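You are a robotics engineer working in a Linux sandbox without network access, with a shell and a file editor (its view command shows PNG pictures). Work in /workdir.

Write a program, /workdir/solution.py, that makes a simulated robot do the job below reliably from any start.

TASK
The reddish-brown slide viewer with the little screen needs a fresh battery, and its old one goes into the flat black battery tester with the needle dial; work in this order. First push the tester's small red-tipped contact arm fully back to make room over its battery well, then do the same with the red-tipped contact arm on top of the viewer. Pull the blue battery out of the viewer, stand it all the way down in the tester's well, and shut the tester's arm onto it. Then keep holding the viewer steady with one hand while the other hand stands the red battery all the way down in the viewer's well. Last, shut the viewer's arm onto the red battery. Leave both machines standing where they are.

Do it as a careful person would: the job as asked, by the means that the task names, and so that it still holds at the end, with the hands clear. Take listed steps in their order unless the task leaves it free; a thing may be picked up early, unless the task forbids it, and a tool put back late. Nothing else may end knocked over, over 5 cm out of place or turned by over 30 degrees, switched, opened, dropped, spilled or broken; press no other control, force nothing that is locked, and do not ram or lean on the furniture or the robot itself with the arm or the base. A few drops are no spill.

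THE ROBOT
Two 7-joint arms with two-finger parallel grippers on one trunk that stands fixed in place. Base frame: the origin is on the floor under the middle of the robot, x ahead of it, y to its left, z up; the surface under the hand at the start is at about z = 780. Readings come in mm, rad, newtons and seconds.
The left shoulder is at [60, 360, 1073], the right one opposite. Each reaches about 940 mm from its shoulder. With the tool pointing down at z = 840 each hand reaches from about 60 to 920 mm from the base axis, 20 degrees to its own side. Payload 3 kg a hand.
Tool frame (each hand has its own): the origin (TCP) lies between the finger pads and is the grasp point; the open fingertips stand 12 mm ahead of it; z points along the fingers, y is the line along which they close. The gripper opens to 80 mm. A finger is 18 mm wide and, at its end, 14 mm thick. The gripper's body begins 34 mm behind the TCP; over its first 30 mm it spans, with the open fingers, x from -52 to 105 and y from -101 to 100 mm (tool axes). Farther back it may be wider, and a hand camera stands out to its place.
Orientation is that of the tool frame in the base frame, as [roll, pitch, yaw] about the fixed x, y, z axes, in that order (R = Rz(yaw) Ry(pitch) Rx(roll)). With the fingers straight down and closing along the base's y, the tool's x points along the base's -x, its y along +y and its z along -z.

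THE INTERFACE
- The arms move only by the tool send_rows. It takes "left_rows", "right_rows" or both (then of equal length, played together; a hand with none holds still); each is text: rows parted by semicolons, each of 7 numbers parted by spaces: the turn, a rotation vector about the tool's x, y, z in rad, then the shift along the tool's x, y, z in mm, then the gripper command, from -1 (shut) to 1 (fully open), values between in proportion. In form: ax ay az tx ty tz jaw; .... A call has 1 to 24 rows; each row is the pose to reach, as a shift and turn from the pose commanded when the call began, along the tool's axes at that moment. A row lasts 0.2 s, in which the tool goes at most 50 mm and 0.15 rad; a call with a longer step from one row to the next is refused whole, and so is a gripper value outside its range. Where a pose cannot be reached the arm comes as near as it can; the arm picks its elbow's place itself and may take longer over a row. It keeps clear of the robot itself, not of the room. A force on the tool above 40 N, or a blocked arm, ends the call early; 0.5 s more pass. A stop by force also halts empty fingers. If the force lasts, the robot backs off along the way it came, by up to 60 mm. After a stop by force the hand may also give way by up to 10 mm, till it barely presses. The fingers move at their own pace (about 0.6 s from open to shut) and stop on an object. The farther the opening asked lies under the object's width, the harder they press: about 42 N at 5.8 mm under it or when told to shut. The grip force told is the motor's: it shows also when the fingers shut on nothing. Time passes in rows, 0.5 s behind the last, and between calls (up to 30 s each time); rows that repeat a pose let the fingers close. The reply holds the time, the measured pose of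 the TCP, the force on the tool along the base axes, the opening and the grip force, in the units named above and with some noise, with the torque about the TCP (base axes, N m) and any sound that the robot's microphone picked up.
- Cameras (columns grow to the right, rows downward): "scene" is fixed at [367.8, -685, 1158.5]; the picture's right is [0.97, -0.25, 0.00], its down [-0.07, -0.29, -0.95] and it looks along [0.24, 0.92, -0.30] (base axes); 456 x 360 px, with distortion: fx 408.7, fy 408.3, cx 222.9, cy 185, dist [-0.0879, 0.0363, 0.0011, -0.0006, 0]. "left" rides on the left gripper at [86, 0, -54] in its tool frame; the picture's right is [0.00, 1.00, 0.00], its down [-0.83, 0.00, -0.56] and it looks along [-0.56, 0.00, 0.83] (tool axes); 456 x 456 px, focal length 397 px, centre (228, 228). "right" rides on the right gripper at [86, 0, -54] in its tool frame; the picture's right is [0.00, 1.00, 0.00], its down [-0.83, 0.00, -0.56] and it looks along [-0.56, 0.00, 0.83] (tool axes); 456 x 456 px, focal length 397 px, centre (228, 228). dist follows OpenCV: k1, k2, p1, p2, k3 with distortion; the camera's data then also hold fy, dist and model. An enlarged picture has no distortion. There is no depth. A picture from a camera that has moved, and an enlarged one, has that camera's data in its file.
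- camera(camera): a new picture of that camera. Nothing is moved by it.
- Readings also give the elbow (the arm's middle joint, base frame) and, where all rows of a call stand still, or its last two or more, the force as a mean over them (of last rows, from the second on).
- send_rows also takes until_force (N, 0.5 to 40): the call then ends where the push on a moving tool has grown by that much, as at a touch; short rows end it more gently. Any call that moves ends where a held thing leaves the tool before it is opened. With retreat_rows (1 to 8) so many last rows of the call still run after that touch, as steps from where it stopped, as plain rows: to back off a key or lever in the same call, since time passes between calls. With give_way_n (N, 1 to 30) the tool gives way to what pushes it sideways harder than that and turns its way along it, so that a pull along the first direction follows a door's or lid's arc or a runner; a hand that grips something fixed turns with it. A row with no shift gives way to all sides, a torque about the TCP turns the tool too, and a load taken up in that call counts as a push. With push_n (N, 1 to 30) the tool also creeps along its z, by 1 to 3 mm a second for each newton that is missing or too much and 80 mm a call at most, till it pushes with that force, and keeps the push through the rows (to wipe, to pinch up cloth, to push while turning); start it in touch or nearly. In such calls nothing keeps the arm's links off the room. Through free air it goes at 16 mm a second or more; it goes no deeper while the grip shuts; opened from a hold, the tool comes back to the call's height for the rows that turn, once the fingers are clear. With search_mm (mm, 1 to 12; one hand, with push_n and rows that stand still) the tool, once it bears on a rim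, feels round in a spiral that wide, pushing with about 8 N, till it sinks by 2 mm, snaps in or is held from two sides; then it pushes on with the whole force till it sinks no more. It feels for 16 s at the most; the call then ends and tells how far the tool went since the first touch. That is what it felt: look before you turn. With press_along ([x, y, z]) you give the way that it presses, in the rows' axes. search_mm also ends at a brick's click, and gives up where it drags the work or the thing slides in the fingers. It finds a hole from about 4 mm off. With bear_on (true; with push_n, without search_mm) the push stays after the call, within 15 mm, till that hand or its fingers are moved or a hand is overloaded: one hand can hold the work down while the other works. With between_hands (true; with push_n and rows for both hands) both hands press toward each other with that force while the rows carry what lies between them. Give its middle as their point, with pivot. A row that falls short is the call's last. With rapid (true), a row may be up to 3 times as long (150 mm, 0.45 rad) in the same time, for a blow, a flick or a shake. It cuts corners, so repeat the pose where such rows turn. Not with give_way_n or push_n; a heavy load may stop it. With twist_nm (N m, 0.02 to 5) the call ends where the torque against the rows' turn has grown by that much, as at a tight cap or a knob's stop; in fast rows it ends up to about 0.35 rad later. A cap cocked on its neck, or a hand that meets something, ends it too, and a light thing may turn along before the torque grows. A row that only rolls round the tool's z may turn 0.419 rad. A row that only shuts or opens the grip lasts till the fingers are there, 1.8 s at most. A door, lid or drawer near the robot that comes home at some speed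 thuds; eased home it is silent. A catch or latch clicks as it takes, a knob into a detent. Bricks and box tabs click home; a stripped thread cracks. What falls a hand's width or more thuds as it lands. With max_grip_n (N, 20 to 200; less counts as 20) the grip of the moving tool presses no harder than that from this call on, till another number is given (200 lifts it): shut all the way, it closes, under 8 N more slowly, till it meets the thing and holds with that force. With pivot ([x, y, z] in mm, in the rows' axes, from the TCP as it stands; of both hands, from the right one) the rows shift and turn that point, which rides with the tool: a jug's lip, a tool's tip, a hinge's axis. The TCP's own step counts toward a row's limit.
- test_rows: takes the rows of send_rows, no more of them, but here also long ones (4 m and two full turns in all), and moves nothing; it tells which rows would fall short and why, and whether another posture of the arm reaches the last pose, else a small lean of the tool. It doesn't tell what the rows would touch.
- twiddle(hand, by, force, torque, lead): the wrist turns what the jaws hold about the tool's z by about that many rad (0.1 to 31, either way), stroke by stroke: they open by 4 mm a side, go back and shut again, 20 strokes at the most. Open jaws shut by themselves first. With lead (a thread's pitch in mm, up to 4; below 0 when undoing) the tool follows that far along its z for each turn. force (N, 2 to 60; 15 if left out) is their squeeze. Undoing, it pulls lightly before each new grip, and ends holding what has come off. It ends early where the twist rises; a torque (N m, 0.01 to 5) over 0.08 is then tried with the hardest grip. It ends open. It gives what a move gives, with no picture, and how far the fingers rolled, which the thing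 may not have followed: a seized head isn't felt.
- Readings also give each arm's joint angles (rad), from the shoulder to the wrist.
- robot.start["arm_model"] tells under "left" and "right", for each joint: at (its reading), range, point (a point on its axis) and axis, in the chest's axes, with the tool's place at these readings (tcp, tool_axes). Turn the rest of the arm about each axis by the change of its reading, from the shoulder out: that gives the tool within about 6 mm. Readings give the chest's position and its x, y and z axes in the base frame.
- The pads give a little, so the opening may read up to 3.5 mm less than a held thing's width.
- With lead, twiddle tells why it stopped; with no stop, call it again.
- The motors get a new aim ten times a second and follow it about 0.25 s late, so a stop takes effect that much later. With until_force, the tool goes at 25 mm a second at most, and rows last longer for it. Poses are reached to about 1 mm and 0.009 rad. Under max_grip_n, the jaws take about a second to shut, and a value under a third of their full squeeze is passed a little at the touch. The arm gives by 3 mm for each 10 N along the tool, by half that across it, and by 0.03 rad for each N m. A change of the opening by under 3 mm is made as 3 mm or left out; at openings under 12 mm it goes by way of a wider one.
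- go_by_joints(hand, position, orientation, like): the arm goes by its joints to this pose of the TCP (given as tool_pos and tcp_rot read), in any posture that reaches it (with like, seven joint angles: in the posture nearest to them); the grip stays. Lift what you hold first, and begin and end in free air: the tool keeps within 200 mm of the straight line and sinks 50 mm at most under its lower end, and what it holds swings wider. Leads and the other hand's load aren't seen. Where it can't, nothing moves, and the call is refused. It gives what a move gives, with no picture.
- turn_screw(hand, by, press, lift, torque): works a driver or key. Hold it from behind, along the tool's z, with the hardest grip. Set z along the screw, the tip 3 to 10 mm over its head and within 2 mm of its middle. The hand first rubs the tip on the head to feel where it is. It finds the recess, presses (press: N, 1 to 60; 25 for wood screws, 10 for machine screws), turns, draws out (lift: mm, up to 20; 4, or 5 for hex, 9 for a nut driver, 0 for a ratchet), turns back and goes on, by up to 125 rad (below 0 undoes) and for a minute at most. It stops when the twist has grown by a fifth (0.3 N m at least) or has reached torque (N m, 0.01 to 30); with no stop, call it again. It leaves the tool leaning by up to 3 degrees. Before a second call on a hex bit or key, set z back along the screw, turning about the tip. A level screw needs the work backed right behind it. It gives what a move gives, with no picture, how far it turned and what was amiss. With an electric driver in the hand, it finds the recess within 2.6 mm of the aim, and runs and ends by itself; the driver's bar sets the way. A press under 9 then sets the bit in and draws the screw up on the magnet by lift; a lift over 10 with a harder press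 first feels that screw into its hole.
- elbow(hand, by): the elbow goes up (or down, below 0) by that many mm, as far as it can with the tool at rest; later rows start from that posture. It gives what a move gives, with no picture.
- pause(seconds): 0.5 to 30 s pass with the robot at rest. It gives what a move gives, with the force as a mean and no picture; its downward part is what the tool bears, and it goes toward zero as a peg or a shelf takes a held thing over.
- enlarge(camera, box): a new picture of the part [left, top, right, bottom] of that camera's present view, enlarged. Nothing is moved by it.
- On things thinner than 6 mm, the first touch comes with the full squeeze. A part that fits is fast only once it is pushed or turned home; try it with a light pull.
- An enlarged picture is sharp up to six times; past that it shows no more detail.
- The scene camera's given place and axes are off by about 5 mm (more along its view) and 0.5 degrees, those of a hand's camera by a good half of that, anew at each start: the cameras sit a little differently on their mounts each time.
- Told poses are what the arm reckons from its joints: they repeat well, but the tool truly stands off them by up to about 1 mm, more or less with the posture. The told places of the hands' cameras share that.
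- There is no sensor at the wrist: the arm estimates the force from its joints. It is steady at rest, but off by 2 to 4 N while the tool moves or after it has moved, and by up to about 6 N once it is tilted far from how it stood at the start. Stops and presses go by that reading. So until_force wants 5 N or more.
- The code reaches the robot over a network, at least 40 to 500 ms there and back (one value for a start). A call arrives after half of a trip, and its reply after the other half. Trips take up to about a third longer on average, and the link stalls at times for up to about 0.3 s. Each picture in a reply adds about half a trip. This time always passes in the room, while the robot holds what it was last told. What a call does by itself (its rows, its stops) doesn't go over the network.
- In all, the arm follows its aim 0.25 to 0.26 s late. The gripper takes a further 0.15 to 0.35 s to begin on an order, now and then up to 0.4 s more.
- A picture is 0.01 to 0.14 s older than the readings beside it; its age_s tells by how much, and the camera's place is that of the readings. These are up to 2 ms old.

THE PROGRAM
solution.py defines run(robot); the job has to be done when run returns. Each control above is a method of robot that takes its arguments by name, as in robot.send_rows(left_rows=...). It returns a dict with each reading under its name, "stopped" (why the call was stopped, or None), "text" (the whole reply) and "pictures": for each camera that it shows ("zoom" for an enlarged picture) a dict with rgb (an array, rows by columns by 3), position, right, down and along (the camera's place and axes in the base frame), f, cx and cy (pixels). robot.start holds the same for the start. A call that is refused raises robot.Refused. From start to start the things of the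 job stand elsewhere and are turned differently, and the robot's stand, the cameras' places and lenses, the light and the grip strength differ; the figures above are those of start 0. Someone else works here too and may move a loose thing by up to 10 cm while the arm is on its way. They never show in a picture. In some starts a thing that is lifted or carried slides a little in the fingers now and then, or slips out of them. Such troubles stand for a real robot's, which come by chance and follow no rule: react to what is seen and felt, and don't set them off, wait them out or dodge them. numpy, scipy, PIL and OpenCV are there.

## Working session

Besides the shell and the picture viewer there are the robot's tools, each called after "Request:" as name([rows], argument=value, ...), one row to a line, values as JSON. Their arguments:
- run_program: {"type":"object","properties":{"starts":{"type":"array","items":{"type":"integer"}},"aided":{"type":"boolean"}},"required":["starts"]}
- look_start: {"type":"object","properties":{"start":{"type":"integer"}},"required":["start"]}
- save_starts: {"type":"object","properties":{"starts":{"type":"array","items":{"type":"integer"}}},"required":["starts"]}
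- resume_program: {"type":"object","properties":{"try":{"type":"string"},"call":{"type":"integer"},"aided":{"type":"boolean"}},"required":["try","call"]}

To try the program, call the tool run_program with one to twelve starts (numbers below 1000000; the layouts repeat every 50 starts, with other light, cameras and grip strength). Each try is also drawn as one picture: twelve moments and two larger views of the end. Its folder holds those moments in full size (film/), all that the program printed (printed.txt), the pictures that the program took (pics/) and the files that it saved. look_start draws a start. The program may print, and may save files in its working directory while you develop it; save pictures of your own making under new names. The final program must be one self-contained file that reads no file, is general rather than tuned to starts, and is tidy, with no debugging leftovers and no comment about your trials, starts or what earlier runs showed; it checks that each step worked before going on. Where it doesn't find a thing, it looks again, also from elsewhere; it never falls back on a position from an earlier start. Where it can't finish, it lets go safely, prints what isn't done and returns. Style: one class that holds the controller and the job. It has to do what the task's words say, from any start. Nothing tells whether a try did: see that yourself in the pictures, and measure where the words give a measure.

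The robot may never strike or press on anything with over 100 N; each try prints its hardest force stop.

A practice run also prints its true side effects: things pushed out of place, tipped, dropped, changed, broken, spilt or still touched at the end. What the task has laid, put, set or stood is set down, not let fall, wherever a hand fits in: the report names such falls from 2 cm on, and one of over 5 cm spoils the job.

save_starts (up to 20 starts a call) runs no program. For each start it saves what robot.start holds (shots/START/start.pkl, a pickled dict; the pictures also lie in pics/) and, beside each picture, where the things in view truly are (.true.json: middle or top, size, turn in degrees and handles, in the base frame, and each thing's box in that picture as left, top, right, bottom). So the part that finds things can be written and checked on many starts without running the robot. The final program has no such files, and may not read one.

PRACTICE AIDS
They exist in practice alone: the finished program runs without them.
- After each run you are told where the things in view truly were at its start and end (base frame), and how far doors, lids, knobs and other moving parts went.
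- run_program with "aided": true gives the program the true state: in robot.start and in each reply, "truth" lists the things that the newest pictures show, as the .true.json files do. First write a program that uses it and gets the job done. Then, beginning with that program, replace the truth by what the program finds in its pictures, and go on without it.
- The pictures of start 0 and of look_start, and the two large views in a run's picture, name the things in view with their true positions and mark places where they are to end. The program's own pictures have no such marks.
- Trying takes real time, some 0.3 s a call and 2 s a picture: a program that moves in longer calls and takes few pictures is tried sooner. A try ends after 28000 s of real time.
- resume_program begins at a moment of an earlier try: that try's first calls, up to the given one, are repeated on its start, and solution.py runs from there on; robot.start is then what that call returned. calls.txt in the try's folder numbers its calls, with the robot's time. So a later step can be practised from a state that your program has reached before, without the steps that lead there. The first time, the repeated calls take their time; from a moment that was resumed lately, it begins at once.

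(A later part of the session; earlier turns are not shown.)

Request:
run_program(starts=[402,405,418,419,420,421,422,423,424,425,426,428])

```text
start 402: the program ran to its end; ended at 413 s after 200 calls; force stops 0; side effects: none; picture: runs/037_start402/film.png
truly, at the start (base frame, mm): tester contact arm middle [577.0, 90.0, 846.0], turned to -0.0 degrees (shut 0.0, open 100.0); viewer contact arm middle [647.0, -357.0, 877.0], turned to 1.8 degrees (shut 0.0, open 100.0); battery middle [654.0, -360.0, 850.0], turned 64.0 degrees; tester well top [585.0, 90.0, 795.0], turned -90.0 degrees; slide viewer middle [656.0, -316.0, 827.0], turned -116.0 degrees; battery middle [682.0, -108.0, 805.0], turned 170.0 degrees; viewer battery well top [654.0, -360.0, 825.0], turned -116.0 degrees; viewer switch middle [593.0, -329.0, 816.0], turned to 0.0 degrees (shut 0.0, open 60.0); stamp pad middle [550.0, 500.0, 787.0], turned 90.0 degrees; rechargeable battery middle [800.0, -390.0, 805.0], turned -71.0 degrees; tare key middle [702.0, 436.0, 805.0], slid to -0.0 (shut 0.0, open 4.0); rechargeable battery middle [800.0, -435.0, 805.0], turned -180.0 degrees; sorting table middle drawer middle [611.0, -250.0, 683.0], slid to 0.0 (shut 0.0, open 288.0); battery middle [800.0, -480.0, 805.0], turned -157.0 degrees
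truly, at the end (base frame, mm): viewer contact arm middle [649.0, -354.0, 877.0], turned to 1.4 degrees (shut 0.0, open 100.0); slide viewer middle [657.0, -313.0, 827.0], turned -115.0 degrees; battery middle [655.0, -358.0, 850.0], turned 90.0 degrees; viewer battery well top [655.0, -358.0, 825.0], turned -115.0 degrees; stamp pad middle [550.0, 500.0, 787.0], turned 90.0 degrees; viewer switch middle [594.0, -326.0, 816.0], turned to 0.0 degrees (shut 0.0, open 60.0); test key middle [560.0, 152.0, 824.0], slid to -0.0 (shut 0.0, open 4.0)
truly, parts that move: tester contact arm turns from 0 (shut) to 100 (open) degrees: -0 at the start, -0 to 100 on the way, 1.5 at the end; viewer contact arm turns from 0 (shut) to 100 (open) degrees: 1.8 at the start, 1.2 to 100 on the way, 1.4 at the end; viewer switch turns from 0 (shut) to 60 (open) degrees: 0 at the start, 0 to 0 on the way, 0 at the end; tare key slides from 0 (shut) to 4 (open) mm: -0 at the start, -0 to -0 on the way, -0 at the end; sorting table middle drawer slides from 0 (shut) to 288 (open) mm: 0 at the start, 0 to 0 on the way, 0 at the end; test key slides from 0 (shut) to 4 (open) mm: -0 at the start, -0 to -0 on the way, -0 at the end; sorting table left drawer slides from 0 (shut) to 288 (open) mm: 0 at the start, 0 to 0 on the way, 0 at the end

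start 405: the program ran to its end; ended at 228 s after 127 calls; force stops 0; side effects: none; picture: runs/037_start405/film.png
truly, at the start (base frame, mm): tester contact arm middle [577.0, 140.0, 846.0], turned to -0.0 degrees (shut 0.0, open 100.0); viewer contact arm middle [636.0, -277.0, 877.0], turned to 1.8 degrees (shut 0.0, open 100.0); battery middle [633.0, -284.0, 850.0], turned -28.0 degrees; tester well top [585.0, 140.0, 795.0], turned -90.0 degrees; slide viewer middle [677.0, -288.0, 827.0], turned 152.0 degrees; battery middle [487.0, -114.0, 805.0], turned 86.0 degrees; viewer battery well top [633.0, -284.0, 825.0], turned 152.0 degrees; test key middle [560.0, 202.0, 824.0], slid to -0.0 (shut 0.0, open 4.0); battery tester middle [580.0, 180.0, 812.0], turned -90.0 degrees; old statement middle [722.0, 160.0, 780.0], turned -92.0 degrees; book plate middle [722.0, 335.0, 780.0], turned -88.0 degrees; seed envelope middle [850.0, 160.0, 780.0], turned -89.0 degrees; viewer switch middle [667.0, -224.0, 816.0], turned to 0.0 degrees (shut 0.0, open 60.0); record card middle [850.0, 335.0, 780.0], turned -90.0 degrees; sorting table left drawer middle [611.0, 307.0, 683.0], slid to 0.0 (shut 0.0, open 288.0)
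truly, at the end (base frame, mm): tester contact arm middle [580.0, 141.0, 847.0], turned to 1.7 degrees (shut 0.0, open 100.0); viewer contact arm middle [637.0, -278.0, 877.0], turned to 1.6 degrees (shut 0.0, open 100.0); battery middle [588.0, 141.0, 820.0], turned 62.0 degrees; tester well top [588.0, 141.0, 795.0], turned -89.0 degrees; slide viewer middle [678.0, -289.0, 827.0], turned 152.0 degrees; battery middle [633.0, -284.0, 850.0], turned -137.0 degrees; viewer battery well top [633.0, -285.0, 825.0], turned 152.0 degrees; stamp pad middle [550.0, 550.0, 787.0], turned 90.0 degrees; test key middle [561.0, 202.0, 824.0], slid to -0.0 (shut 0.0, open 4.0); battery tester middle [582.0, 181.0, 812.0], turned -89.0 degrees
truly, parts that move: tester contact arm turns from 0 (shut) to 100 (open) degrees: -0 at the start, -0 to 100 on the way, 1.7 at the end; viewer contact arm turns from 0 (shut) to 100 (open) degrees: 1.8 at the start, 1.1 to 100 on the way, 1.6 at the end; test key slides from 0 (shut) to 4 (open) mm: -0 at the start, -0 to -0 on the way, -0 at the end; viewer switch turns from 0 (shut) to 60 (open) degrees: 0 at the start, 0 to 0 on the way, 0 at the end; sorting table left drawer slides from 0 (shut) to 288 (open) mm: 0 at the start, 0 to 0 on the way, 0 at the end; tare key slides from 0 (shut) to 4 (open) mm: -0 at the start, -0 to -0 on the way, -0 at the end; sorting table middle drawer slides from 0 (shut) to 288 (open) mm: 0 at the start, 0 to 0 on the way, 0 at the end; number wheel turns from 0 (shut) to 270 (open) degrees: 0 at the start, 0 to 0 on the way, 0 at the end

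start 418: the program ran to its end; ended at 278 s after 137 calls; force stops 0; side effects: none; picture: runs/037_start418/film.png
truly, at the start (base frame, mm): tester contact arm middle [577.0, 90.0, 846.0], turned to -0.0 degrees (shut 0.0, open 100.0); viewer contact arm middle [596.0, -379.0, 877.0], turned to 1.8 degrees (shut 0.0, open 100.0); battery middle [600.0, -372.0, 850.0], turned 149.0 degrees; tester well top [585.0, 90.0, 795.0], turned -90.0 degrees; slide viewer middle [556.0, -366.0, 827.0], turned -31.0 degrees; battery middle [479.0, -193.0, 805.0], turned -30.0 degrees; viewer battery well top [600.0, -372.0, 825.0], turned -31.0 degrees; viewer switch middle [562.0, -430.0, 816.0], turned to 0.0 degrees (shut 0.0, open 60.0); test key middle [560.0, 152.0, 824.0], slid to -0.0 (shut 0.0, open 4.0); battery tester middle [580.0, 130.0, 812.0], turned -90.0 degrees; old statement middle [722.0, 110.0, 780.0], turned -92.0 degrees; rechargeable battery middle [800.0, -435.0, 805.0], turned -180.0 degrees; rechargeable battery middle [800.0, -390.0, 805.0], turned -71.0 degrees; battery middle [800.0, -480.0, 805.0], turned -157.0 degrees; coin saucer middle [770.0, -610.0, 789.0], turned 90.0 degrees; staple strip middle [865.0, -350.0, 783.0], turned -76.0 degrees
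truly, at the end (base frame, mm): tester contact arm middle [578.0, 90.0, 847.0], turned to 1.5 degrees (shut 0.0, open 100.0); viewer contact arm middle [596.0, -377.0, 877.0], turned to 1.4 degrees (shut 0.0, open 100.0); battery middle [586.0, 91.0, 820.0], turned 74.0 degrees; tester well top [586.0, 90.0, 795.0], turned -90.0 degrees; slide viewer middle [556.0, -365.0, 827.0], turned -31.0 degrees; battery middle [600.0, -371.0, 850.0], turned -164.0 degrees; viewer battery well top [600.0, -371.0, 825.0], turned -31.0 degrees; viewer switch middle [563.0, -429.0, 816.0], turned to 0.0 degrees (shut 0.0, open 60.0); test key middle [560.0, 152.0, 824.0], slid to -0.0 (shut 0.0, open 4.0)
truly, parts that move: tester contact arm turns from 0 (shut) to 100 (open) degrees: -0 at the start, -0 to 100 on the way, 1.5 at the end; viewer contact arm turns from 0 (shut) to 100 (open) degrees: 1.8 at the start, 1 to 100 on the way, 1.4 at the end; viewer switch turns from 0 (shut) to 60 (open) degrees: 0 at the start, 0 to 0 on the way, 0 at the end; test key slides from 0 (shut) to 4 (open) mm: -0 at the start, -0 to -0 on the way, -0 at the end; tare key slides from 0 (shut) to 4 (open) mm: -0 at the start, -0 to -0 on the way, -0 at the end

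start 419: the program ran to its end; ended at 244 s after 136 calls; force stops 0; side effects: none; picture: runs/037_start419/film.png
truly, at the start (base frame, mm): tester contact arm middle [577.0, 140.0, 846.0], turned to -0.0 degrees (shut 0.0, open 100.0); viewer contact arm middle [802.0, -140.0, 877.0], turned to 1.8 degrees (shut 0.0, open 100.0); battery middle [809.0, -139.0, 850.0], turned 97.0 degrees; tester well top [585.0, 140.0, 795.0], turned -90.0 degrees; slide viewer middle [787.0, -100.0, 827.0], turned -83.0 degrees; battery middle [484.0, 183.0, 805.0], turned -19.0 degrees; viewer battery well top [809.0, -139.0, 825.0], turned -83.0 degrees; test key middle [560.0, 202.0, 824.0], slid to -0.0 (shut 0.0, open 4.0); battery tester middle [580.0, 180.0, 812.0], turned -90.0 degrees; book plate middle [722.0, 335.0, 780.0], turned -88.0 degrees; old statement middle [722.0, 160.0, 780.0], turned -92.0 degrees; viewer switch middle [741.0, -145.0, 816.0], turned to 0.0 degrees (shut 0.0, open 60.0); tare key middle [702.0, 486.0, 805.0], slid to -0.0 (shut 0.0, open 4.0); stamp pad middle [550.0, 550.0, 787.0], turned 90.0 degrees; rechargeable battery middle [800.0, -340.0, 805.0], turned -71.0 degrees; record card middle [850.0, 335.0, 780.0], turned -90.0 degrees
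truly, at the end (base frame, mm): tester contact arm middle [578.0, 141.0, 847.0], turned to 1.4 degrees (shut 0.0, open 100.0); viewer contact arm middle [802.0, -137.0, 877.0], turned to 1.5 degrees (shut 0.0, open 100.0); battery middle [585.0, 141.0, 820.0], turned 89.0 degrees; tester well top [586.0, 141.0, 795.0], turned -90.0 degrees; slide viewer middle [787.0, -98.0, 827.0], turned -83.0 degrees; battery middle [809.0, -136.0, 850.0], turned -78.0 degrees; viewer battery well top [810.0, -136.0, 825.0], turned -83.0 degrees; stamp pad middle [550.0, 550.0, 787.0], turned 90.0 degrees; test key middle [560.0, 203.0, 824.0], slid to -0.0 (shut 0.0, open 4.0); tare key middle [702.0, 486.0, 805.0], slid to -0.0 (shut 0.0, open 4.0); battery tester middle [580.0, 181.0, 812.0], turned -90.0 degrees
truly, parts that move: tester contact arm turns from 0 (shut) to 100 (open) degrees: -0 at the start, -0 to 100 on the way, 1.4 at the end; viewer contact arm turns from 0 (shut) to 100 (open) degrees: 1.8 at the start, 1.1 to 100 on the way, 1.5 at the end; test key slides from 0 (shut) to 4 (open) mm: -0 at the start, -0 to -0 on the way, -0 at the end; viewer switch turns from 0 (shut) to 60 (open) degrees: 0 at the start, 0 to 0 on the way, 0 at the end; tare key slides from 0 (shut) to 4 (open) mm: -0 at the start, -0 to -0 on the way, -0 at the end; seal press lever turns from 0 (shut) to 36 (open) degrees: -0 at the start, -0 to -0 on the way, -0 at the end; desk stapler lever turns from 0 (shut) to 36 (open) degrees: -0 at the start, -0 to -0 on the way, -0 at the end

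start 420: the program ran to its end; ended at 272 s after 141 calls; force stops 0; side effects: none; picture: runs/037_start420/film.png
truly, at the start (base frame, mm): tester contact arm middle [577.0, 140.0, 846.0], turned to -0.0 degrees (shut 0.0, open 100.0); viewer contact arm middle [777.0, -36.0, 877.0], turned to 1.8 degrees (shut 0.0, open 100.0); battery middle [785.0, -36.0, 850.0], turned 86.0 degrees; tester well top [585.0, 140.0, 795.0], turned -90.0 degrees; slide viewer middle [770.0, 6.0, 827.0], turned -94.0 degrees; battery middle [417.0, 13.0, 805.0], turned 158.0 degrees; viewer battery well top [785.0, -36.0, 825.0], turned -94.0 degrees; test key middle [560.0, 202.0, 824.0], slid to -0.0 (shut 0.0, open 4.0); battery tester middle [580.0, 180.0, 812.0], turned -90.0 degrees; viewer switch middle [716.0, -29.0, 816.0], turned to 0.0 degrees (shut 0.0, open 60.0); rechargeable battery middle [800.0, -340.0, 805.0], turned -71.0 degrees; rechargeable battery middle [800.0, -385.0, 805.0], turned -180.0 degrees; book plate middle [722.0, 335.0, 780.0], turned -88.0 degrees; staple strip middle [865.0, -230.0, 783.0], turned -90.0 degrees; staple strip middle [865.0, -265.0, 783.0], turned -83.0 degrees; stamp pad middle [550.0, 550.0, 787.0], turned 90.0 degrees
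truly, at the end (base frame, mm): tester contact arm middle [578.0, 144.0, 847.0], turned to 1.4 degrees (shut 0.0, open 100.0); viewer contact arm middle [778.0, -31.0, 877.0], turned to 1.4 degrees (shut 0.0, open 100.0); battery middle [586.0, 145.0, 820.0], turned 85.0 degrees; tester well top [585.0, 144.0, 795.0], turned -91.0 degrees; slide viewer middle [771.0, 11.0, 827.0], turned -94.0 degrees; battery middle [785.0, -32.0, 850.0], turned -72.0 degrees; viewer battery well top [786.0, -31.0, 825.0], turned -94.0 degrees; stamp pad middle [550.0, 550.0, 787.0], turned 90.0 degrees; test key middle [561.0, 207.0, 824.0], slid to -0.0 (shut 0.0, open 4.0); tare key middle [702.0, 486.0, 805.0], slid to -0.0 (shut 0.0, open 4.0); battery tester middle [581.0, 184.0, 812.0], turned -91.0 degrees
truly, parts that move: tester contact arm turns from 0 (shut) to 100 (open) degrees: -0 at the start, -0 to 100 on the way, 1.4 at the end; viewer contact arm turns from 0 (shut) to 100 (open) degrees: 1.8 at the start, 1.2 to 100 on the way, 1.4 at the end; test key slides from 0 (shut) to 4 (open) mm: -0 at the start, -0 to -0 on the way, -0 at the end; viewer switch turns from 0 (shut) to 60 (open) degrees: 0 at the start, 0 to 0 on the way, 0 at the end; tare key slides from 0 (shut) to 4 (open) mm: -0 at the start, -0 to -0 on the way, -0 at the end; seal press lever turns from 0 (shut) to 36 (open) degrees: -0 at the start, -0 to -0 on the way, -0 at the end; desk stapler lever turns from 0 (shut) to 36 (open) degrees: -0 at the start, -0 to -0 on the way, -0 at the end

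start 421: the program ran to its end; ended at 261 s after 142 calls; force stops 0; side effects: none; picture: runs/037_start421/film.png
truly, at the start (base frame, mm): tester contact arm middle [577.0, 90.0, 846.0], turned to -0.0 degrees (shut 0.0, open 100.0); viewer contact arm middle [706.0, -84.0, 877.0], turned to 1.8 degrees (shut 0.0, open 100.0); battery middle [699.0, -85.0, 850.0], turned -79.0 degrees; tester well top [585.0, 90.0, 795.0], turned -90.0 degrees; slide viewer middle [724.0, -122.0, 827.0], turned 101.0 degrees; battery middle [460.0, 87.0, 805.0], turned 146.0 degrees; viewer battery well top [699.0, -85.0, 825.0], turned 101.0 degrees; test key middle [560.0, 152.0, 824.0], slid to -0.0 (shut 0.0, open 4.0); battery tester middle [580.0, 130.0, 812.0], turned -90.0 degrees; old statement middle [722.0, 110.0, 780.0], turned -92.0 degrees; book plate middle [722.0, 285.0, 780.0], turned -88.0 degrees; tare key middle [702.0, 436.0, 805.0], slid to -0.0 (shut 0.0, open 4.0); seed envelope middle [850.0, 110.0, 780.0], turned -89.0 degrees; viewer switch middle [767.0, -74.0, 816.0], turned to 0.0 degrees (shut 0.0, open 60.0); record card middle [850.0, 285.0, 780.0], turned -90.0 degrees
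truly, at the end (base frame, mm): tester contact arm middle [577.0, 96.0, 847.0], turned to 1.3 degrees (shut 0.0, open 100.0); viewer contact arm middle [706.0, -84.0, 877.0], turned to 1.5 degrees (shut 0.0, open 100.0); battery middle [584.0, 96.0, 820.0], turned 76.0 degrees; tester well top [584.0, 95.0, 795.0], turned -91.0 degrees; slide viewer middle [724.0, -122.0, 827.0], turned 101.0 degrees; battery middle [697.0, -85.0, 850.0], turned -161.0 degrees; viewer battery well top [699.0, -85.0, 825.0], turned 101.0 degrees; stamp pad middle [550.0, 500.0, 787.0], turned 90.0 degrees; tare key middle [702.0, 436.0, 805.0], slid to -0.0 (shut 0.0, open 4.0); test key middle [561.0, 158.0, 824.0], slid to -0.0 (shut 0.0, open 4.0)
truly, parts that move: tester contact arm turns from 0 (shut) to 100 (open) degrees: -0 at the start, -0 to 100 on the way, 1.3 at the end; viewer contact arm turns from 0 (shut) to 100 (open) degrees: 1.8 at the start, 1.3 to 100 on the way, 1.5 at the end; test key slides from 0 (shut) to 4 (open) mm: -0 at the start, -0 to -0 on the way, -0 at the end; tare key slides from 0 (shut) to 4 (open) mm: -0 at the start, -0 to -0 on the way, -0 at the end; viewer switch turns from 0 (shut) to 60 (open) degrees: 0 at the start, 0 to 0 on the way, 0 at the end; seal press lever turns from 0 (shut) to 36 (open) degrees: -0 at the start, -0 to -0 on the way, -0 at the end; repeat switch slides from 0 (shut) to 30 (open) mm: 0 at the start, 0 to 0 on the way, 0 at the end; adding machine zero key slides from 0 (shut) to 4 (open) mm: -0 at the start, -0 to -0 on the way, -0 at the end

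start 422: the program ran to its end; ended at 331 s after 151 calls; force stops 0; side effects: none; picture: runs/037_start422/film.png
truly, at the start (base frame, mm): tester contact arm middle [577.0, 140.0, 846.0], turned to -0.0 degrees (shut 0.0, open 100.0); viewer contact arm middle [719.0, -138.0, 877.0], turned to 1.8 degrees (shut 0.0, open 100.0); battery middle [711.0, -140.0, 850.0], turned -76.0 degrees; tester well top [585.0, 140.0, 795.0], turned -90.0 degrees; slide viewer middle [739.0, -176.0, 827.0], turned 104.0 degrees; battery middle [630.0, 63.0, 805.0], turned 3.0 degrees; viewer battery well top [711.0, -140.0, 825.0], turned 104.0 degrees; test key middle [560.0, 202.0, 824.0], slid to -0.0 (shut 0.0, open 4.0); battery tester middle [580.0, 180.0, 812.0], turned -90.0 degrees; old statement middle [722.0, 160.0, 780.0], turned -92.0 degrees; book plate middle [722.0, 335.0, 780.0], turned -88.0 degrees; sorting table left drawer middle [611.0, 307.0, 683.0], slid to 0.0 (shut 0.0, open 288.0); seed envelope middle [850.0, 160.0, 780.0], turned -89.0 degrees; record card middle [850.0, 335.0, 780.0], turned -90.0 degrees; sorting table middle drawer middle [611.0, -200.0, 683.0], slid to 0.0 (shut 0.0, open 288.0); letter scale middle [770.0, 530.0, 794.0], turned -95.0 degrees
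truly, at the end (base frame, mm): tester contact arm middle [578.0, 141.0, 847.0], turned to 1.4 degrees (shut 0.0, open 100.0); viewer contact arm middle [717.0, -141.0, 877.0], turned to 1.5 degrees (shut 0.0, open 100.0); battery middle [585.0, 140.0, 820.0], turned 76.0 degrees; tester well top [586.0, 141.0, 795.0], turned -90.0 degrees; slide viewer middle [738.0, -178.0, 827.0], turned 105.0 degrees; battery middle [709.0, -143.0, 850.0], turned 25.0 degrees; viewer battery well top [710.0, -143.0, 825.0], turned 105.0 degrees; stamp pad middle [550.0, 550.0, 787.0], turned 90.0 degrees; test key middle [560.0, 202.0, 824.0], slid to -0.0 (shut 0.0, open 4.0); battery tester middle [580.0, 181.0, 812.0], turned -90.0 degrees
truly, parts that move: tester contact arm turns from 0 (shut) to 100 (open) degrees: -0 at the start, -0 to 100 on the way, 1.4 at the end; viewer contact arm turns from 0 (shut) to 100 (open) degrees: 1.8 at the start, 1.3 to 100 on the way, 1.5 at the end; test key slides from 0 (shut) to 4 (open) mm: -0 at the start, -0 to -0 on the way, -0 at the end; sorting table left drawer slides from 0 (shut) to 288 (open) mm: 0 at the start, 0 to 0 on the way, 0 at the end; sorting table middle drawer slides from 0 (shut) to 288 (open) mm: 0 at the start, 0 to 0 on the way, 0 at the end; tare key slides from 0 (shut) to 4 (open) mm: -0 at the start, -0 to -0 on the way, -0 at the end; desk stapler lever turns from 0 (shut) to 36 (open) degrees: -0 at the start, -0 to -0 on the way, -0 at the end; number wheel turns from 0 (shut) to 270 (open) degrees: 0 at the start, 0 to 0 on the way, 0 at the end

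start 423: the program ran to its end; ended at 239 s after 130 calls; force stops 0; side effects: none; picture: runs/037_start423/film.png
truly, at the start (base frame, mm): tester contact arm middle [627.0, 140.0, 846.0], turned to -0.0 degrees (shut 0.0, open 100.0); viewer contact arm middle [651.0, -111.0, 877.0], turned to 1.8 degrees (shut 0.0, open 100.0); battery middle [657.0, -115.0, 850.0], turned 51.0 degrees; tester well top [635.0, 140.0, 795.0], turned -90.0 degrees; slide viewer middle [669.0, -72.0, 827.0], turned -129.0 degrees; battery middle [607.0, 71.0, 805.0], turned -103.0 degrees; viewer battery well top [657.0, -115.0, 825.0], turned -129.0 degrees; test key middle [610.0, 202.0, 824.0], slid to -0.0 (shut 0.0, open 4.0); battery tester middle [630.0, 180.0, 812.0], turned -90.0 degrees; viewer switch middle [605.0, -70.0, 816.0], turned to 0.0 degrees (shut 0.0, open 60.0); old statement middle [772.0, 160.0, 780.0], turned -92.0 degrees; book plate middle [772.0, 335.0, 780.0], turned -88.0 degrees
truly, at the end (base frame, mm): tester contact arm middle [630.0, 139.0, 847.0], turned to 1.4 degrees (shut 0.0, open 100.0); viewer contact arm middle [654.0, -113.0, 877.0], turned to 1.4 degrees (shut 0.0, open 100.0); battery middle [638.0, 140.0, 820.0], turned 88.0 degrees; tester well top [638.0, 139.0, 795.0], turned -88.0 degrees; slide viewer middle [671.0, -74.0, 827.0], turned -128.0 degrees; battery middle [659.0, -117.0, 850.0], turned -51.0 degrees; viewer battery well top [660.0, -117.0, 825.0], turned -128.0 degrees; stamp pad middle [600.0, 550.0, 787.0], turned 90.0 degrees
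truly, parts that move: tester contact arm turns from 0 (shut) to 100 (open) degrees: -0 at the start, -0 to 100 on the way, 1.4 at the end; viewer contact arm turns from 0 (shut) to 100 (open) degrees: 1.8 at the start, 1.2 to 100 on the way, 1.4 at the end; test key slides from 0 (shut) to 4 (open) mm: -0 at the start, -0 to -0 on the way, -0 at the end; viewer switch turns from 0 (shut) to 60 (open) degrees: 0 at the start, 0 to 0 on the way, 0 at the end; tare key slides from 0 (shut) to 4 (open) mm: -0 at the start, -0 to -0 on the way, -0 at the end

start 424: the program ran to its end; ended at 374 s after 191 calls; force stops 0; side effects: none; picture: runs/037_start424/film.png
truly, at the start (base frame, mm): tester contact arm middle [577.0, 140.0, 846.0], turned to -0.0 degrees (shut 0.0, open 100.0); viewer contact arm middle [730.0, -145.0, 877.0], turned to 1.8 degrees (shut 0.0, open 100.0); battery middle [725.0, -150.0, 850.0], turned -41.0 degrees; tester well top [585.0, 140.0, 795.0], turned -90.0 degrees; slide viewer middle [767.0, -164.0, 827.0], turned 139.0 degrees; battery middle [425.0, 1.0, 805.0], turned -7.0 degrees; viewer battery well top [725.0, -150.0, 825.0], turned 139.0 degrees; test key middle [560.0, 202.0, 824.0], slid to -0.0 (shut 0.0, open 4.0); battery tester middle [580.0, 180.0, 812.0], turned -90.0 degrees; rechargeable battery middle [800.0, -340.0, 805.0], turned -71.0 degrees; rechargeable battery middle [800.0, -385.0, 805.0], turned -180.0 degrees; battery middle [800.0, -430.0, 805.0], turned -157.0 degrees; old statement middle [722.0, 160.0, 780.0], turned -92.0 degrees; viewer switch middle [772.0, -100.0, 816.0], turned to 0.0 degrees (shut 0.0, open 60.0); book plate middle [722.0, 335.0, 780.0], turned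 -88.0 degrees; coin saucer middle [770.0, -560.0, 789.0], turned 90.0 degrees
truly, at the end (base frame, mm): tester contact arm middle [581.0, 139.0, 847.0], turned to 1.5 degrees (shut 0.0, open 100.0); viewer contact arm middle [727.0, -147.0, 877.0], turned to 1.5 degrees (shut 0.0, open 100.0); battery middle [587.0, 139.0, 820.0], turned 64.0 degrees; tester well top [589.0, 139.0, 795.0], turned -88.0 degrees; slide viewer middle [765.0, -164.0, 827.0], turned 142.0 degrees; battery middle [721.0, -152.0, 850.0], turned 122.0 degrees; viewer battery well top [722.0, -153.0, 825.0], turned 142.0 degrees; test key middle [562.0, 201.0, 824.0], slid to -0.0 (shut 0.0, open 4.0); battery tester middle [582.0, 179.0, 812.0], turned -88.0 degrees
truly, parts that move: tester contact arm turns from 0 (shut) to 100 (open) degrees: -0 at the start, -0 to 100 on the way, 1.5 at the end; viewer contact arm turns from 0 (shut) to 100 (open) degrees: 1.8 at the start, 1.1 to 100 on the way, 1.5 at the end; test key slides from 0 (shut) to 4 (open) mm: -0 at the start, -0 to -0 on the way, -0 at the end; viewer switch turns from 0 (shut) to 60 (open) degrees: 0 at the start, 0 to 0 on the way, 0 at the end; tare key slides from 0 (shut) to 4 (open) mm: -0 at the start, -0 to -0 on the way, -0 at the end; sorting table middle drawer slides from 0 (shut) to 288 (open) mm: 0 at the start, 0 to 0 on the way, 0 at the end; desk stapler lever turns from 0 (shut) to 36 (open) degrees: -0 at the start, -0 to -0 on the way, -0 at the end; seal press lever turns from 0 (shut) to 36 (open) degrees: -0 at the start, -0 to -0 on the way, -0 at the end

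start 425: the program ran to its end; ended at 252 s after 138 calls; force stops 0; side effects: none; picture: runs/037_start425/film.png
truly, at the start (base frame, mm): tester contact arm middle [577.0, 140.0, 846.0], turned to -0.0 degrees (shut 0.0, open 100.0); viewer contact arm middle [734.0, -52.0, 877.0], turned to 1.8 degrees (shut 0.0, open 100.0); battery middle [741.0, -51.0, 850.0], turned 95.0 degrees; tester well top [585.0, 140.0, 795.0], turned -90.0 degrees; slide viewer middle [720.0, -12.0, 827.0], turned -85.0 degrees; battery middle [445.0, 77.0, 805.0], turned 15.0 degrees; viewer battery well top [741.0, -51.0, 825.0], turned -85.0 degrees; test key middle [560.0, 202.0, 824.0], slid to -0.0 (shut 0.0, open 4.0); battery tester middle [580.0, 180.0, 812.0], turned -90.0 degrees; viewer switch middle [672.0, -55.0, 816.0], turned to 0.0 degrees (shut 0.0, open 60.0); rechargeable battery middle [800.0, -340.0, 805.0], turned -71.0 degrees; rechargeable battery middle [800.0, -385.0, 805.0], turned -180.0 degrees; book plate middle [722.0, 335.0, 780.0], turned -88.0 degrees; battery middle [800.0, -430.0, 805.0], turned -157.0 degrees; old statement middle [722.0, 160.0, 780.0], turned -92.0 degrees; staple strip middle [865.0, -230.0, 783.0], turned -90.0 degrees
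truly, at the end (base frame, mm): tester contact arm middle [578.0, 141.0, 847.0], turned to 1.7 degrees (shut 0.0, open 100.0); viewer contact arm middle [734.0, -51.0, 877.0], turned to 1.5 degrees (shut 0.0, open 100.0); battery middle [587.0, 141.0, 820.0], turned 67.0 degrees; tester well top [586.0, 141.0, 795.0], turned -90.0 degrees; slide viewer middle [720.0, -11.0, 827.0], turned -85.0 degrees; battery middle [741.0, -50.0, 850.0], turned -159.0 degrees; viewer battery well top [741.0, -50.0, 825.0], turned -85.0 degrees; stamp pad middle [550.0, 550.0, 787.0], turned 90.0 degrees; tare key middle [702.0, 486.0, 805.0], slid to -0.0 (shut 0.0, open 4.0); battery tester middle [581.0, 181.0, 812.0], turned -90.0 degrees
truly, parts that move: tester contact arm turns from 0 (shut) to 100 (open) degrees: -0 at the start, -0 to 100 on the way, 1.7 at the end; viewer contact arm turns from 0 (shut) to 100 (open) degrees: 1.8 at the start, 1.2 to 100 on the way, 1.5 at the end; test key slides from 0 (shut) to 4 (open) mm: -0 at the start, -0 to -0 on the way, -0 at the end; viewer switch turns from 0 (shut) to 60 (open) degrees: 0 at the start, 0 to 0 on the way, 0 at the end; tare key slides from 0 (shut) to 4 (open) mm: -0 at the start, -0 to -0 on the way, -0 at the end; number wheel turns from 0 (shut) to 270 (open) degrees: 0 at the start, 0 to 0 on the way, 0 at the end

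start 426: the program ran to its end; ended at 326 s after 150 calls; force stops 0; side effects: none; picture: runs/037_start426/film.png
truly, at the start (base frame, mm): tester contact arm middle [577.0, 190.0, 846.0], turned to -0.0 degrees (shut 0.0, open 100.0); viewer contact arm middle [571.0, -224.0, 877.0], turned to 1.8 degrees (shut 0.0, open 100.0); battery middle [577.0, -219.0, 850.0], turned 132.0 degrees; tester well top [585.0, 190.0, 795.0], turned -90.0 degrees; slide viewer middle [537.0, -200.0, 827.0], turned -48.0 degrees; battery middle [429.0, -100.0, 805.0], turned 160.0 degrees; viewer battery well top [577.0, -219.0, 825.0], turned -48.0 degrees; viewer switch middle [524.0, -264.0, 816.0], turned to 0.0 degrees (shut 0.0, open 60.0); test key middle [560.0, 252.0, 824.0], slid to -0.0 (shut 0.0, open 4.0); battery tester middle [580.0, 230.0, 812.0], turned -90.0 degrees; rechargeable battery middle [800.0, -290.0, 805.0], turned -71.0 degrees; rechargeable battery middle [800.0, -335.0, 805.0], turned -180.0 degrees; battery middle [800.0, -380.0, 805.0], turned -157.0 degrees; old statement middle [722.0, 210.0, 780.0], turned -92.0 degrees; coin saucer middle [770.0, -510.0, 789.0], turned 90.0 degrees
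truly, at the end (base frame, mm): tester contact arm middle [578.0, 190.0, 847.0], turned to 1.6 degrees (shut 0.0, open 100.0); viewer contact arm middle [572.0, -222.0, 877.0], turned to 1.4 degrees (shut 0.0, open 100.0); battery middle [586.0, 190.0, 820.0], turned 63.0 degrees; tester well top [586.0, 190.0, 795.0], turned -90.0 degrees; slide viewer middle [537.0, -199.0, 827.0], turned -47.0 degrees; battery middle [578.0, -217.0, 850.0], turned -77.0 degrees; viewer battery well top [577.0, -217.0, 825.0], turned -47.0 degrees; viewer switch middle [525.0, -262.0, 816.0], turned to 0.0 degrees (shut 0.0, open 60.0); test key middle [560.0, 252.0, 824.0], slid to -0.0 (shut 0.0, open 4.0); battery tester middle [580.0, 230.0, 812.0], turned -90.0 degrees
truly, parts that move: tester contact arm turns from 0 (shut) to 100 (open) degrees: -0 at the start, -0 to 100 on the way, 1.6 at the end; viewer contact arm turns from 0 (shut) to 100 (open) degrees: 1.8 at the start, 1.1 to 100 on the way, 1.4 at the end; viewer switch turns from 0 (shut) to 60 (open) degrees: 0 at the start, 0 to 0 on the way, 0 at the end; test key slides from 0 (shut) to 4 (open) mm: -0 at the start, -0 to -0 on the way, -0 at the end; tare key slides from 0 (shut) to 4 (open) mm: -0 at the start, -0 to -0 on the way, -0 at the end

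start 428: the program ran to its end; ended at 313 s after 160 calls; force stops 0; side effects: none; picture: runs/037_start428/film.png
truly, at the start (base frame, mm): tester contact arm middle [577.0, 90.0, 846.0], turned to -0.0 degrees (shut 0.0, open 100.0); viewer contact arm middle [587.0, -346.0, 877.0], turned to 1.8 degrees (shut 0.0, open 100.0); battery middle [584.0, -352.0, 850.0], turned -23.0 degrees; tester well top [585.0, 90.0, 795.0], turned -90.0 degrees; slide viewer middle [628.0, -352.0, 827.0], turned 157.0 degrees; battery middle [547.0, 8.0, 805.0], turned 149.0 degrees; viewer battery well top [584.0, -352.0, 825.0], turned 157.0 degrees; viewer switch middle [613.0, -290.0, 816.0], turned to 0.0 degrees (shut 0.0, open 60.0); test key middle [560.0, 152.0, 824.0], slid to -0.0 (shut 0.0, open 4.0); battery tester middle [580.0, 130.0, 812.0], turned -90.0 degrees; old statement middle [722.0, 110.0, 780.0], turned -92.0 degrees; seed envelope middle [850.0, 110.0, 780.0], turned -89.0 degrees; rechargeable battery middle [800.0, -390.0, 805.0], turned -71.0 degrees; rechargeable battery middle [800.0, -435.0, 805.0], turned -180.0 degrees; book plate middle [722.0, 285.0, 780.0], turned -88.0 degrees; battery middle [800.0, -480.0, 805.0], turned -157.0 degrees
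truly, at the end (base frame, mm): tester contact arm middle [581.0, 89.0, 847.0], turned to 1.5 degrees (shut 0.0, open 100.0); viewer contact arm middle [587.0, -347.0, 877.0], turned to 1.4 degrees (shut 0.0, open 100.0); battery middle [588.0, 89.0, 820.0], turned 60.0 degrees; tester well top [588.0, 90.0, 795.0], turned -88.0 degrees; slide viewer middle [629.0, -354.0, 827.0], turned 157.0 degrees; battery middle [584.0, -354.0, 850.0], turned -74.0 degrees; viewer battery well top [584.0, -354.0, 825.0], turned 157.0 degrees; stamp pad middle [550.0, 500.0, 787.0], turned 90.0 degrees; viewer switch middle [612.0, -291.0, 816.0], turned to 0.0 degrees (shut 0.0, open 60.0); tare key middle [702.0, 436.0, 805.0], slid to -0.0 (shut 0.0, open 4.0); test key middle [561.0, 151.0, 824.0], slid to -0.0 (shut 0.0, open 4.0)
truly, parts that move: tester contact arm turns from 0 (shut) to 100 (open) degrees: -0 at the start, -0 to 100 on the way, 1.5 at the end; viewer contact arm turns from 0 (shut) to 100 (open) degrees: 1.8 at the start, 1.2 to 100 on the way, 1.4 at the end; viewer switch turns from 0 (shut) to 60 (open) degrees: 0 at the start, 0 to 0 on the way, 0 at the end; test key slides from 0 (shut) to 4 (open) mm: -0 at the start, -0 to -0 on the way, -0 at the end; tare key slides from 0 (shut) to 4 (open) mm: -0 at the start, -0 to -0 on the way, -0 at the end; sorting table middle drawer slides from 0 (shut) to 288 (open) mm: 0 at the start, 0 to 0 on the way, 0 at the end
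```

```bash
cd /workdir; ls runs | tail -15; for d in runs/037_start*; do echo -n "${d##*start}: "; awk '{c=$4; printf "%s", (c=="camera"?"C":(c=="send_rows"?"r":"g"))}' $d/calls.txt; echo; done; cmp solution.py dev/solution_037.py && echo same; wc solution.py
```

```text
036_start365
036_start366
036_start367
037_start402
037_start405
037_start418
037_start419
037_start420
037_start421
037_start422
037_start423
037_start424
037_start425
037_start426
037_start428
402: CCgCgCCggCgCgCgggCgCgCgCrgCrrrrgCrrrCrgggCrrrgCrrrCrgCrrrrgggCrrrrrggggCrCrrrCggCrrrrgCrrrCrgCrgCrCrCrrrgggCCgCgCrgCrCrrrrCCrgCrCrrrggrrrCggCgCrggCrCrrrgCrrrCgCrggCrCrCrrrgrggCrrrgCrCrrrCrgCrrrCrggCgg
405: CCCCggCgCgCgggCgCgCgCgCrgCrrrrgCrrrCrgggCrrrggCrrrCrgggCrrrrrggCrCrrrCrggCrrrggCrrrCrggCrggCrCrCrrrggggCrrrCrCrrrCrggCrrrCrggg
418: CCCCggCggCgCgCgggCgCgCgCrgCrrrrgCrrrCrgggggCrrrgCrrrCrgggggCrrrrgCrrrrrgggggCrCrrrCggCrrrrgCrrrCrgCrgCrCrCrrrggggCrrrCrCrrrCrgCrrrCrggCgg
419: CCCCgCgCggCgCgCgggCgCgCgCrgCrrrrgCrrrCrgggCrrrgCrrrCrggggCrrrrgggCrrrrrggggCrCrrrCggCrrrrgCrrrCrgCrggCrCrCrrrgggCrrrCrCrrrCrggCrrrCrgCgg
420: CCgCCCgCgCggCgCgCgggCgCgCgCrgCrrrrgCrrrCrgggCrrrgCrrrCrgCrrrrgggCrrrrrgggCrCrrrCggCrrrrggCrrrCrgCrgCrCrCCgCrCrCrrrgggCrrrgCrCrrrCrgCrrrCrgCgg
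421: CCCCgCgCggCgCgCgggCgCgCgCrgCrrrrgCrrrCrgggCrrrggCrrrCrggggCrrrrggCrrrrrggggggCrCrrrCggCrrrrgCrrrCrgCrgggCrCrCrrrggggCrrrgCrCrrrCrggCrrrCrggCgg
422: CCCggCgCgCgggCgCgCggCrgCrrrrgCrrrCrgggCrrrggCrrrCrgggCrrrrggCrrrrrgggggggCrCrrrCggCrrrrgCrrrCrgCrgCrCrCrrrggggggCrrrggCrCrCrCrrrCrrggggggCrrrgCrrrCrggg
423: CCCggCgCgCgggCgCgCgCrgCrrrrgCrrrCrgggggCrrrgCrrrCrgCrrrrgCrrrrrggggCrCrrrCggCrrrrggCrrrCrgCrgCrCrCrrrggggCrrrgCrCrrrCrgCrrrCrgggCg
424: CCCCgCgCgCgCggCgCgCgggCgCgCgCrgCrrrrgCrrrCrggggCrrrgggCrrrCrgggCrrrrggCrrrrrrCggggCrrrrggCrrrrrgggggCrCrrrCCCgCrggCrrrgggCrrrCrgCrggggCrCrCrrrgggCrrrgCrCrCrCrCrCrCrCrrrCrggggCrrrrgCrrrCrgg
425: CCgCCggCgCgCgggCgCgCgCrgCrrrrgCrrrCrggggCrrrgCrrrCrgggCrrrrggCrrrrrgggCrCrrrCggCrrrrgCrrrCrgCrgCrCrCgCrCrCrrrggggCrrrgCrCrrrCrggCrrrCrggCg
426: CCCCgCggCgCgCgggCgCgCgCrgCrrrrgCrrrCrgggCrrrgCrrrCrgCrrrrgCrrrrrggggCrCrrrCgggCrrrrggCrrrCrgCrgCrCrCCgCgCgCrCrCrrrgggggCrrrgCrCrrrCrggCrrrrgCrrrCrggCg
428: CCgCgCCggCgCgCgggCgCgCgCrgCrrrrgCrrrCrgggCrrrggggCrrrCrgggggCrrrrggCrrrrrgggCrCrrrCrggCrrrggCrrrCrgCrggggCrCrCrrrggggCrrrCrCrrrCrggCrCCgggCgggCrrrgCrrrCrgggCgg
same
 1326  8779 73157 solution.py
```

```bash
cd /workdir; ls runs/037_start402; ls runs/037_start402/film runs/037_start402/pics | head -120; cat dev/sheet2.py
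```

```text
calls.txt
film
film.png
pics
printed.txt
solution.py
runs/037_start402/film:
00_0s.png
01_28s.png
02_50s.png
03_76s.png
04_98s.png
05_129s.png
06_154s.png
07_194s.png
08_227s.png
09_287s.png
10_336s.png
11_413s.png

runs/037_start402/pics:
000_left.json
000_left.png
000_right.json
000_right.png
000_scene.json
000_scene.png
001_left.json
001_left.png
002_right.json
002_right.png
005_right.json
005_right.png
008_left.json
008_left.png
009_left.json
009_left.png
013_left.json
013_left.png
016_left.json
016_left.png
018_left.json
018_left.png
024_right.json
024_right.png
026_right.json
026_right.png
029_right.json
029_right.png
031_right.json
031_right.png
035_left.json
035_left.png
043_right.json
043_right.png
048_right.json
048_right.png
055_left.json
055_left.png
061_right.json
061_right.png
066_right.json
066_right.png
070_left.json
070_left.png
080_right.json
080_right.png
092_right.json
092_right.png
095_right.json
095_right.png
100_right.json
100_right.png
104_left.json
104_left.png
111_right.json
111_right.png
115_right.json
115_right.png
119_right.json
119_right.png
122_right.json
122_right.png
125_right.json
125_right.png
127_right.json
127_right.png
135_left.json
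135_left.png
136_right.json
136_right.png
139_right.json
139_right.png
141_right.json
141_right.png
145_right.json
145_right.png
147_right.json
147_right.png
152_left.json
152_left.png
153_right.json
153_right.png
157_right.json
157_right.png
159_right.json
159_right.png
170_right.json
170_right.png
173_right.json
173_right.png
175_right.json
175_right.png
179_left.json
179_left.png
182_left.json
182_left.png
187_left.json
187_left.png
192_left.json
192_left.png
194_right.json
194_right.png
199_right.json
199_right.png
201_right.json
import sys,glob,os
from PIL import Image,ImageDraw
run,out,size,a,b=sys.argv[1],sys.argv[2],int(sys.argv[3]),int(sys.argv[4]),int(sys.argv[5])
F=sorted(glob.glob(f'{run}/pics/*.png'))[a:b or None]
cols=max(1,1500//size);im=Image.new('RGB',(cols*size,-(-len(F)//cols)*size))
for i,f in enumerate(F):
    p=Image.open(f).convert('RGB').resize((size,size),Image.LANCZOS)
    ImageDraw.Draw(p).text((4,4),os.path.basename(f),fill='yellow');im.paste(p,(i%cols*size,i//cols*size))
im.save(out)
```

View /workdir/runs/037_start402/film.png

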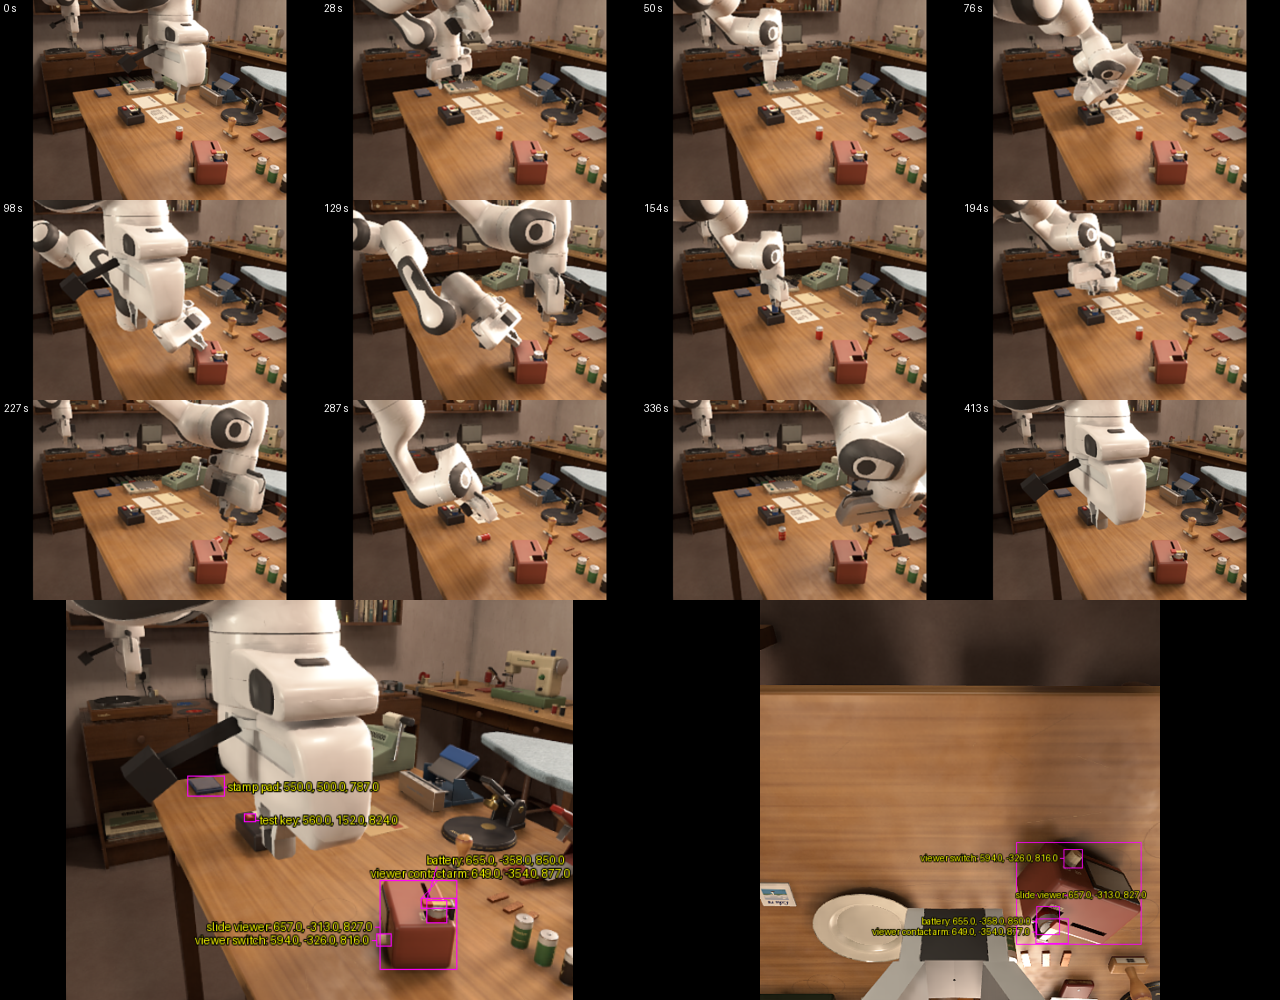

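```bash
cd /workdir; python3 dev/sheet2.py runs/037_start402 /tmp/a.png 250 20 0
```

```text
(no output)
```

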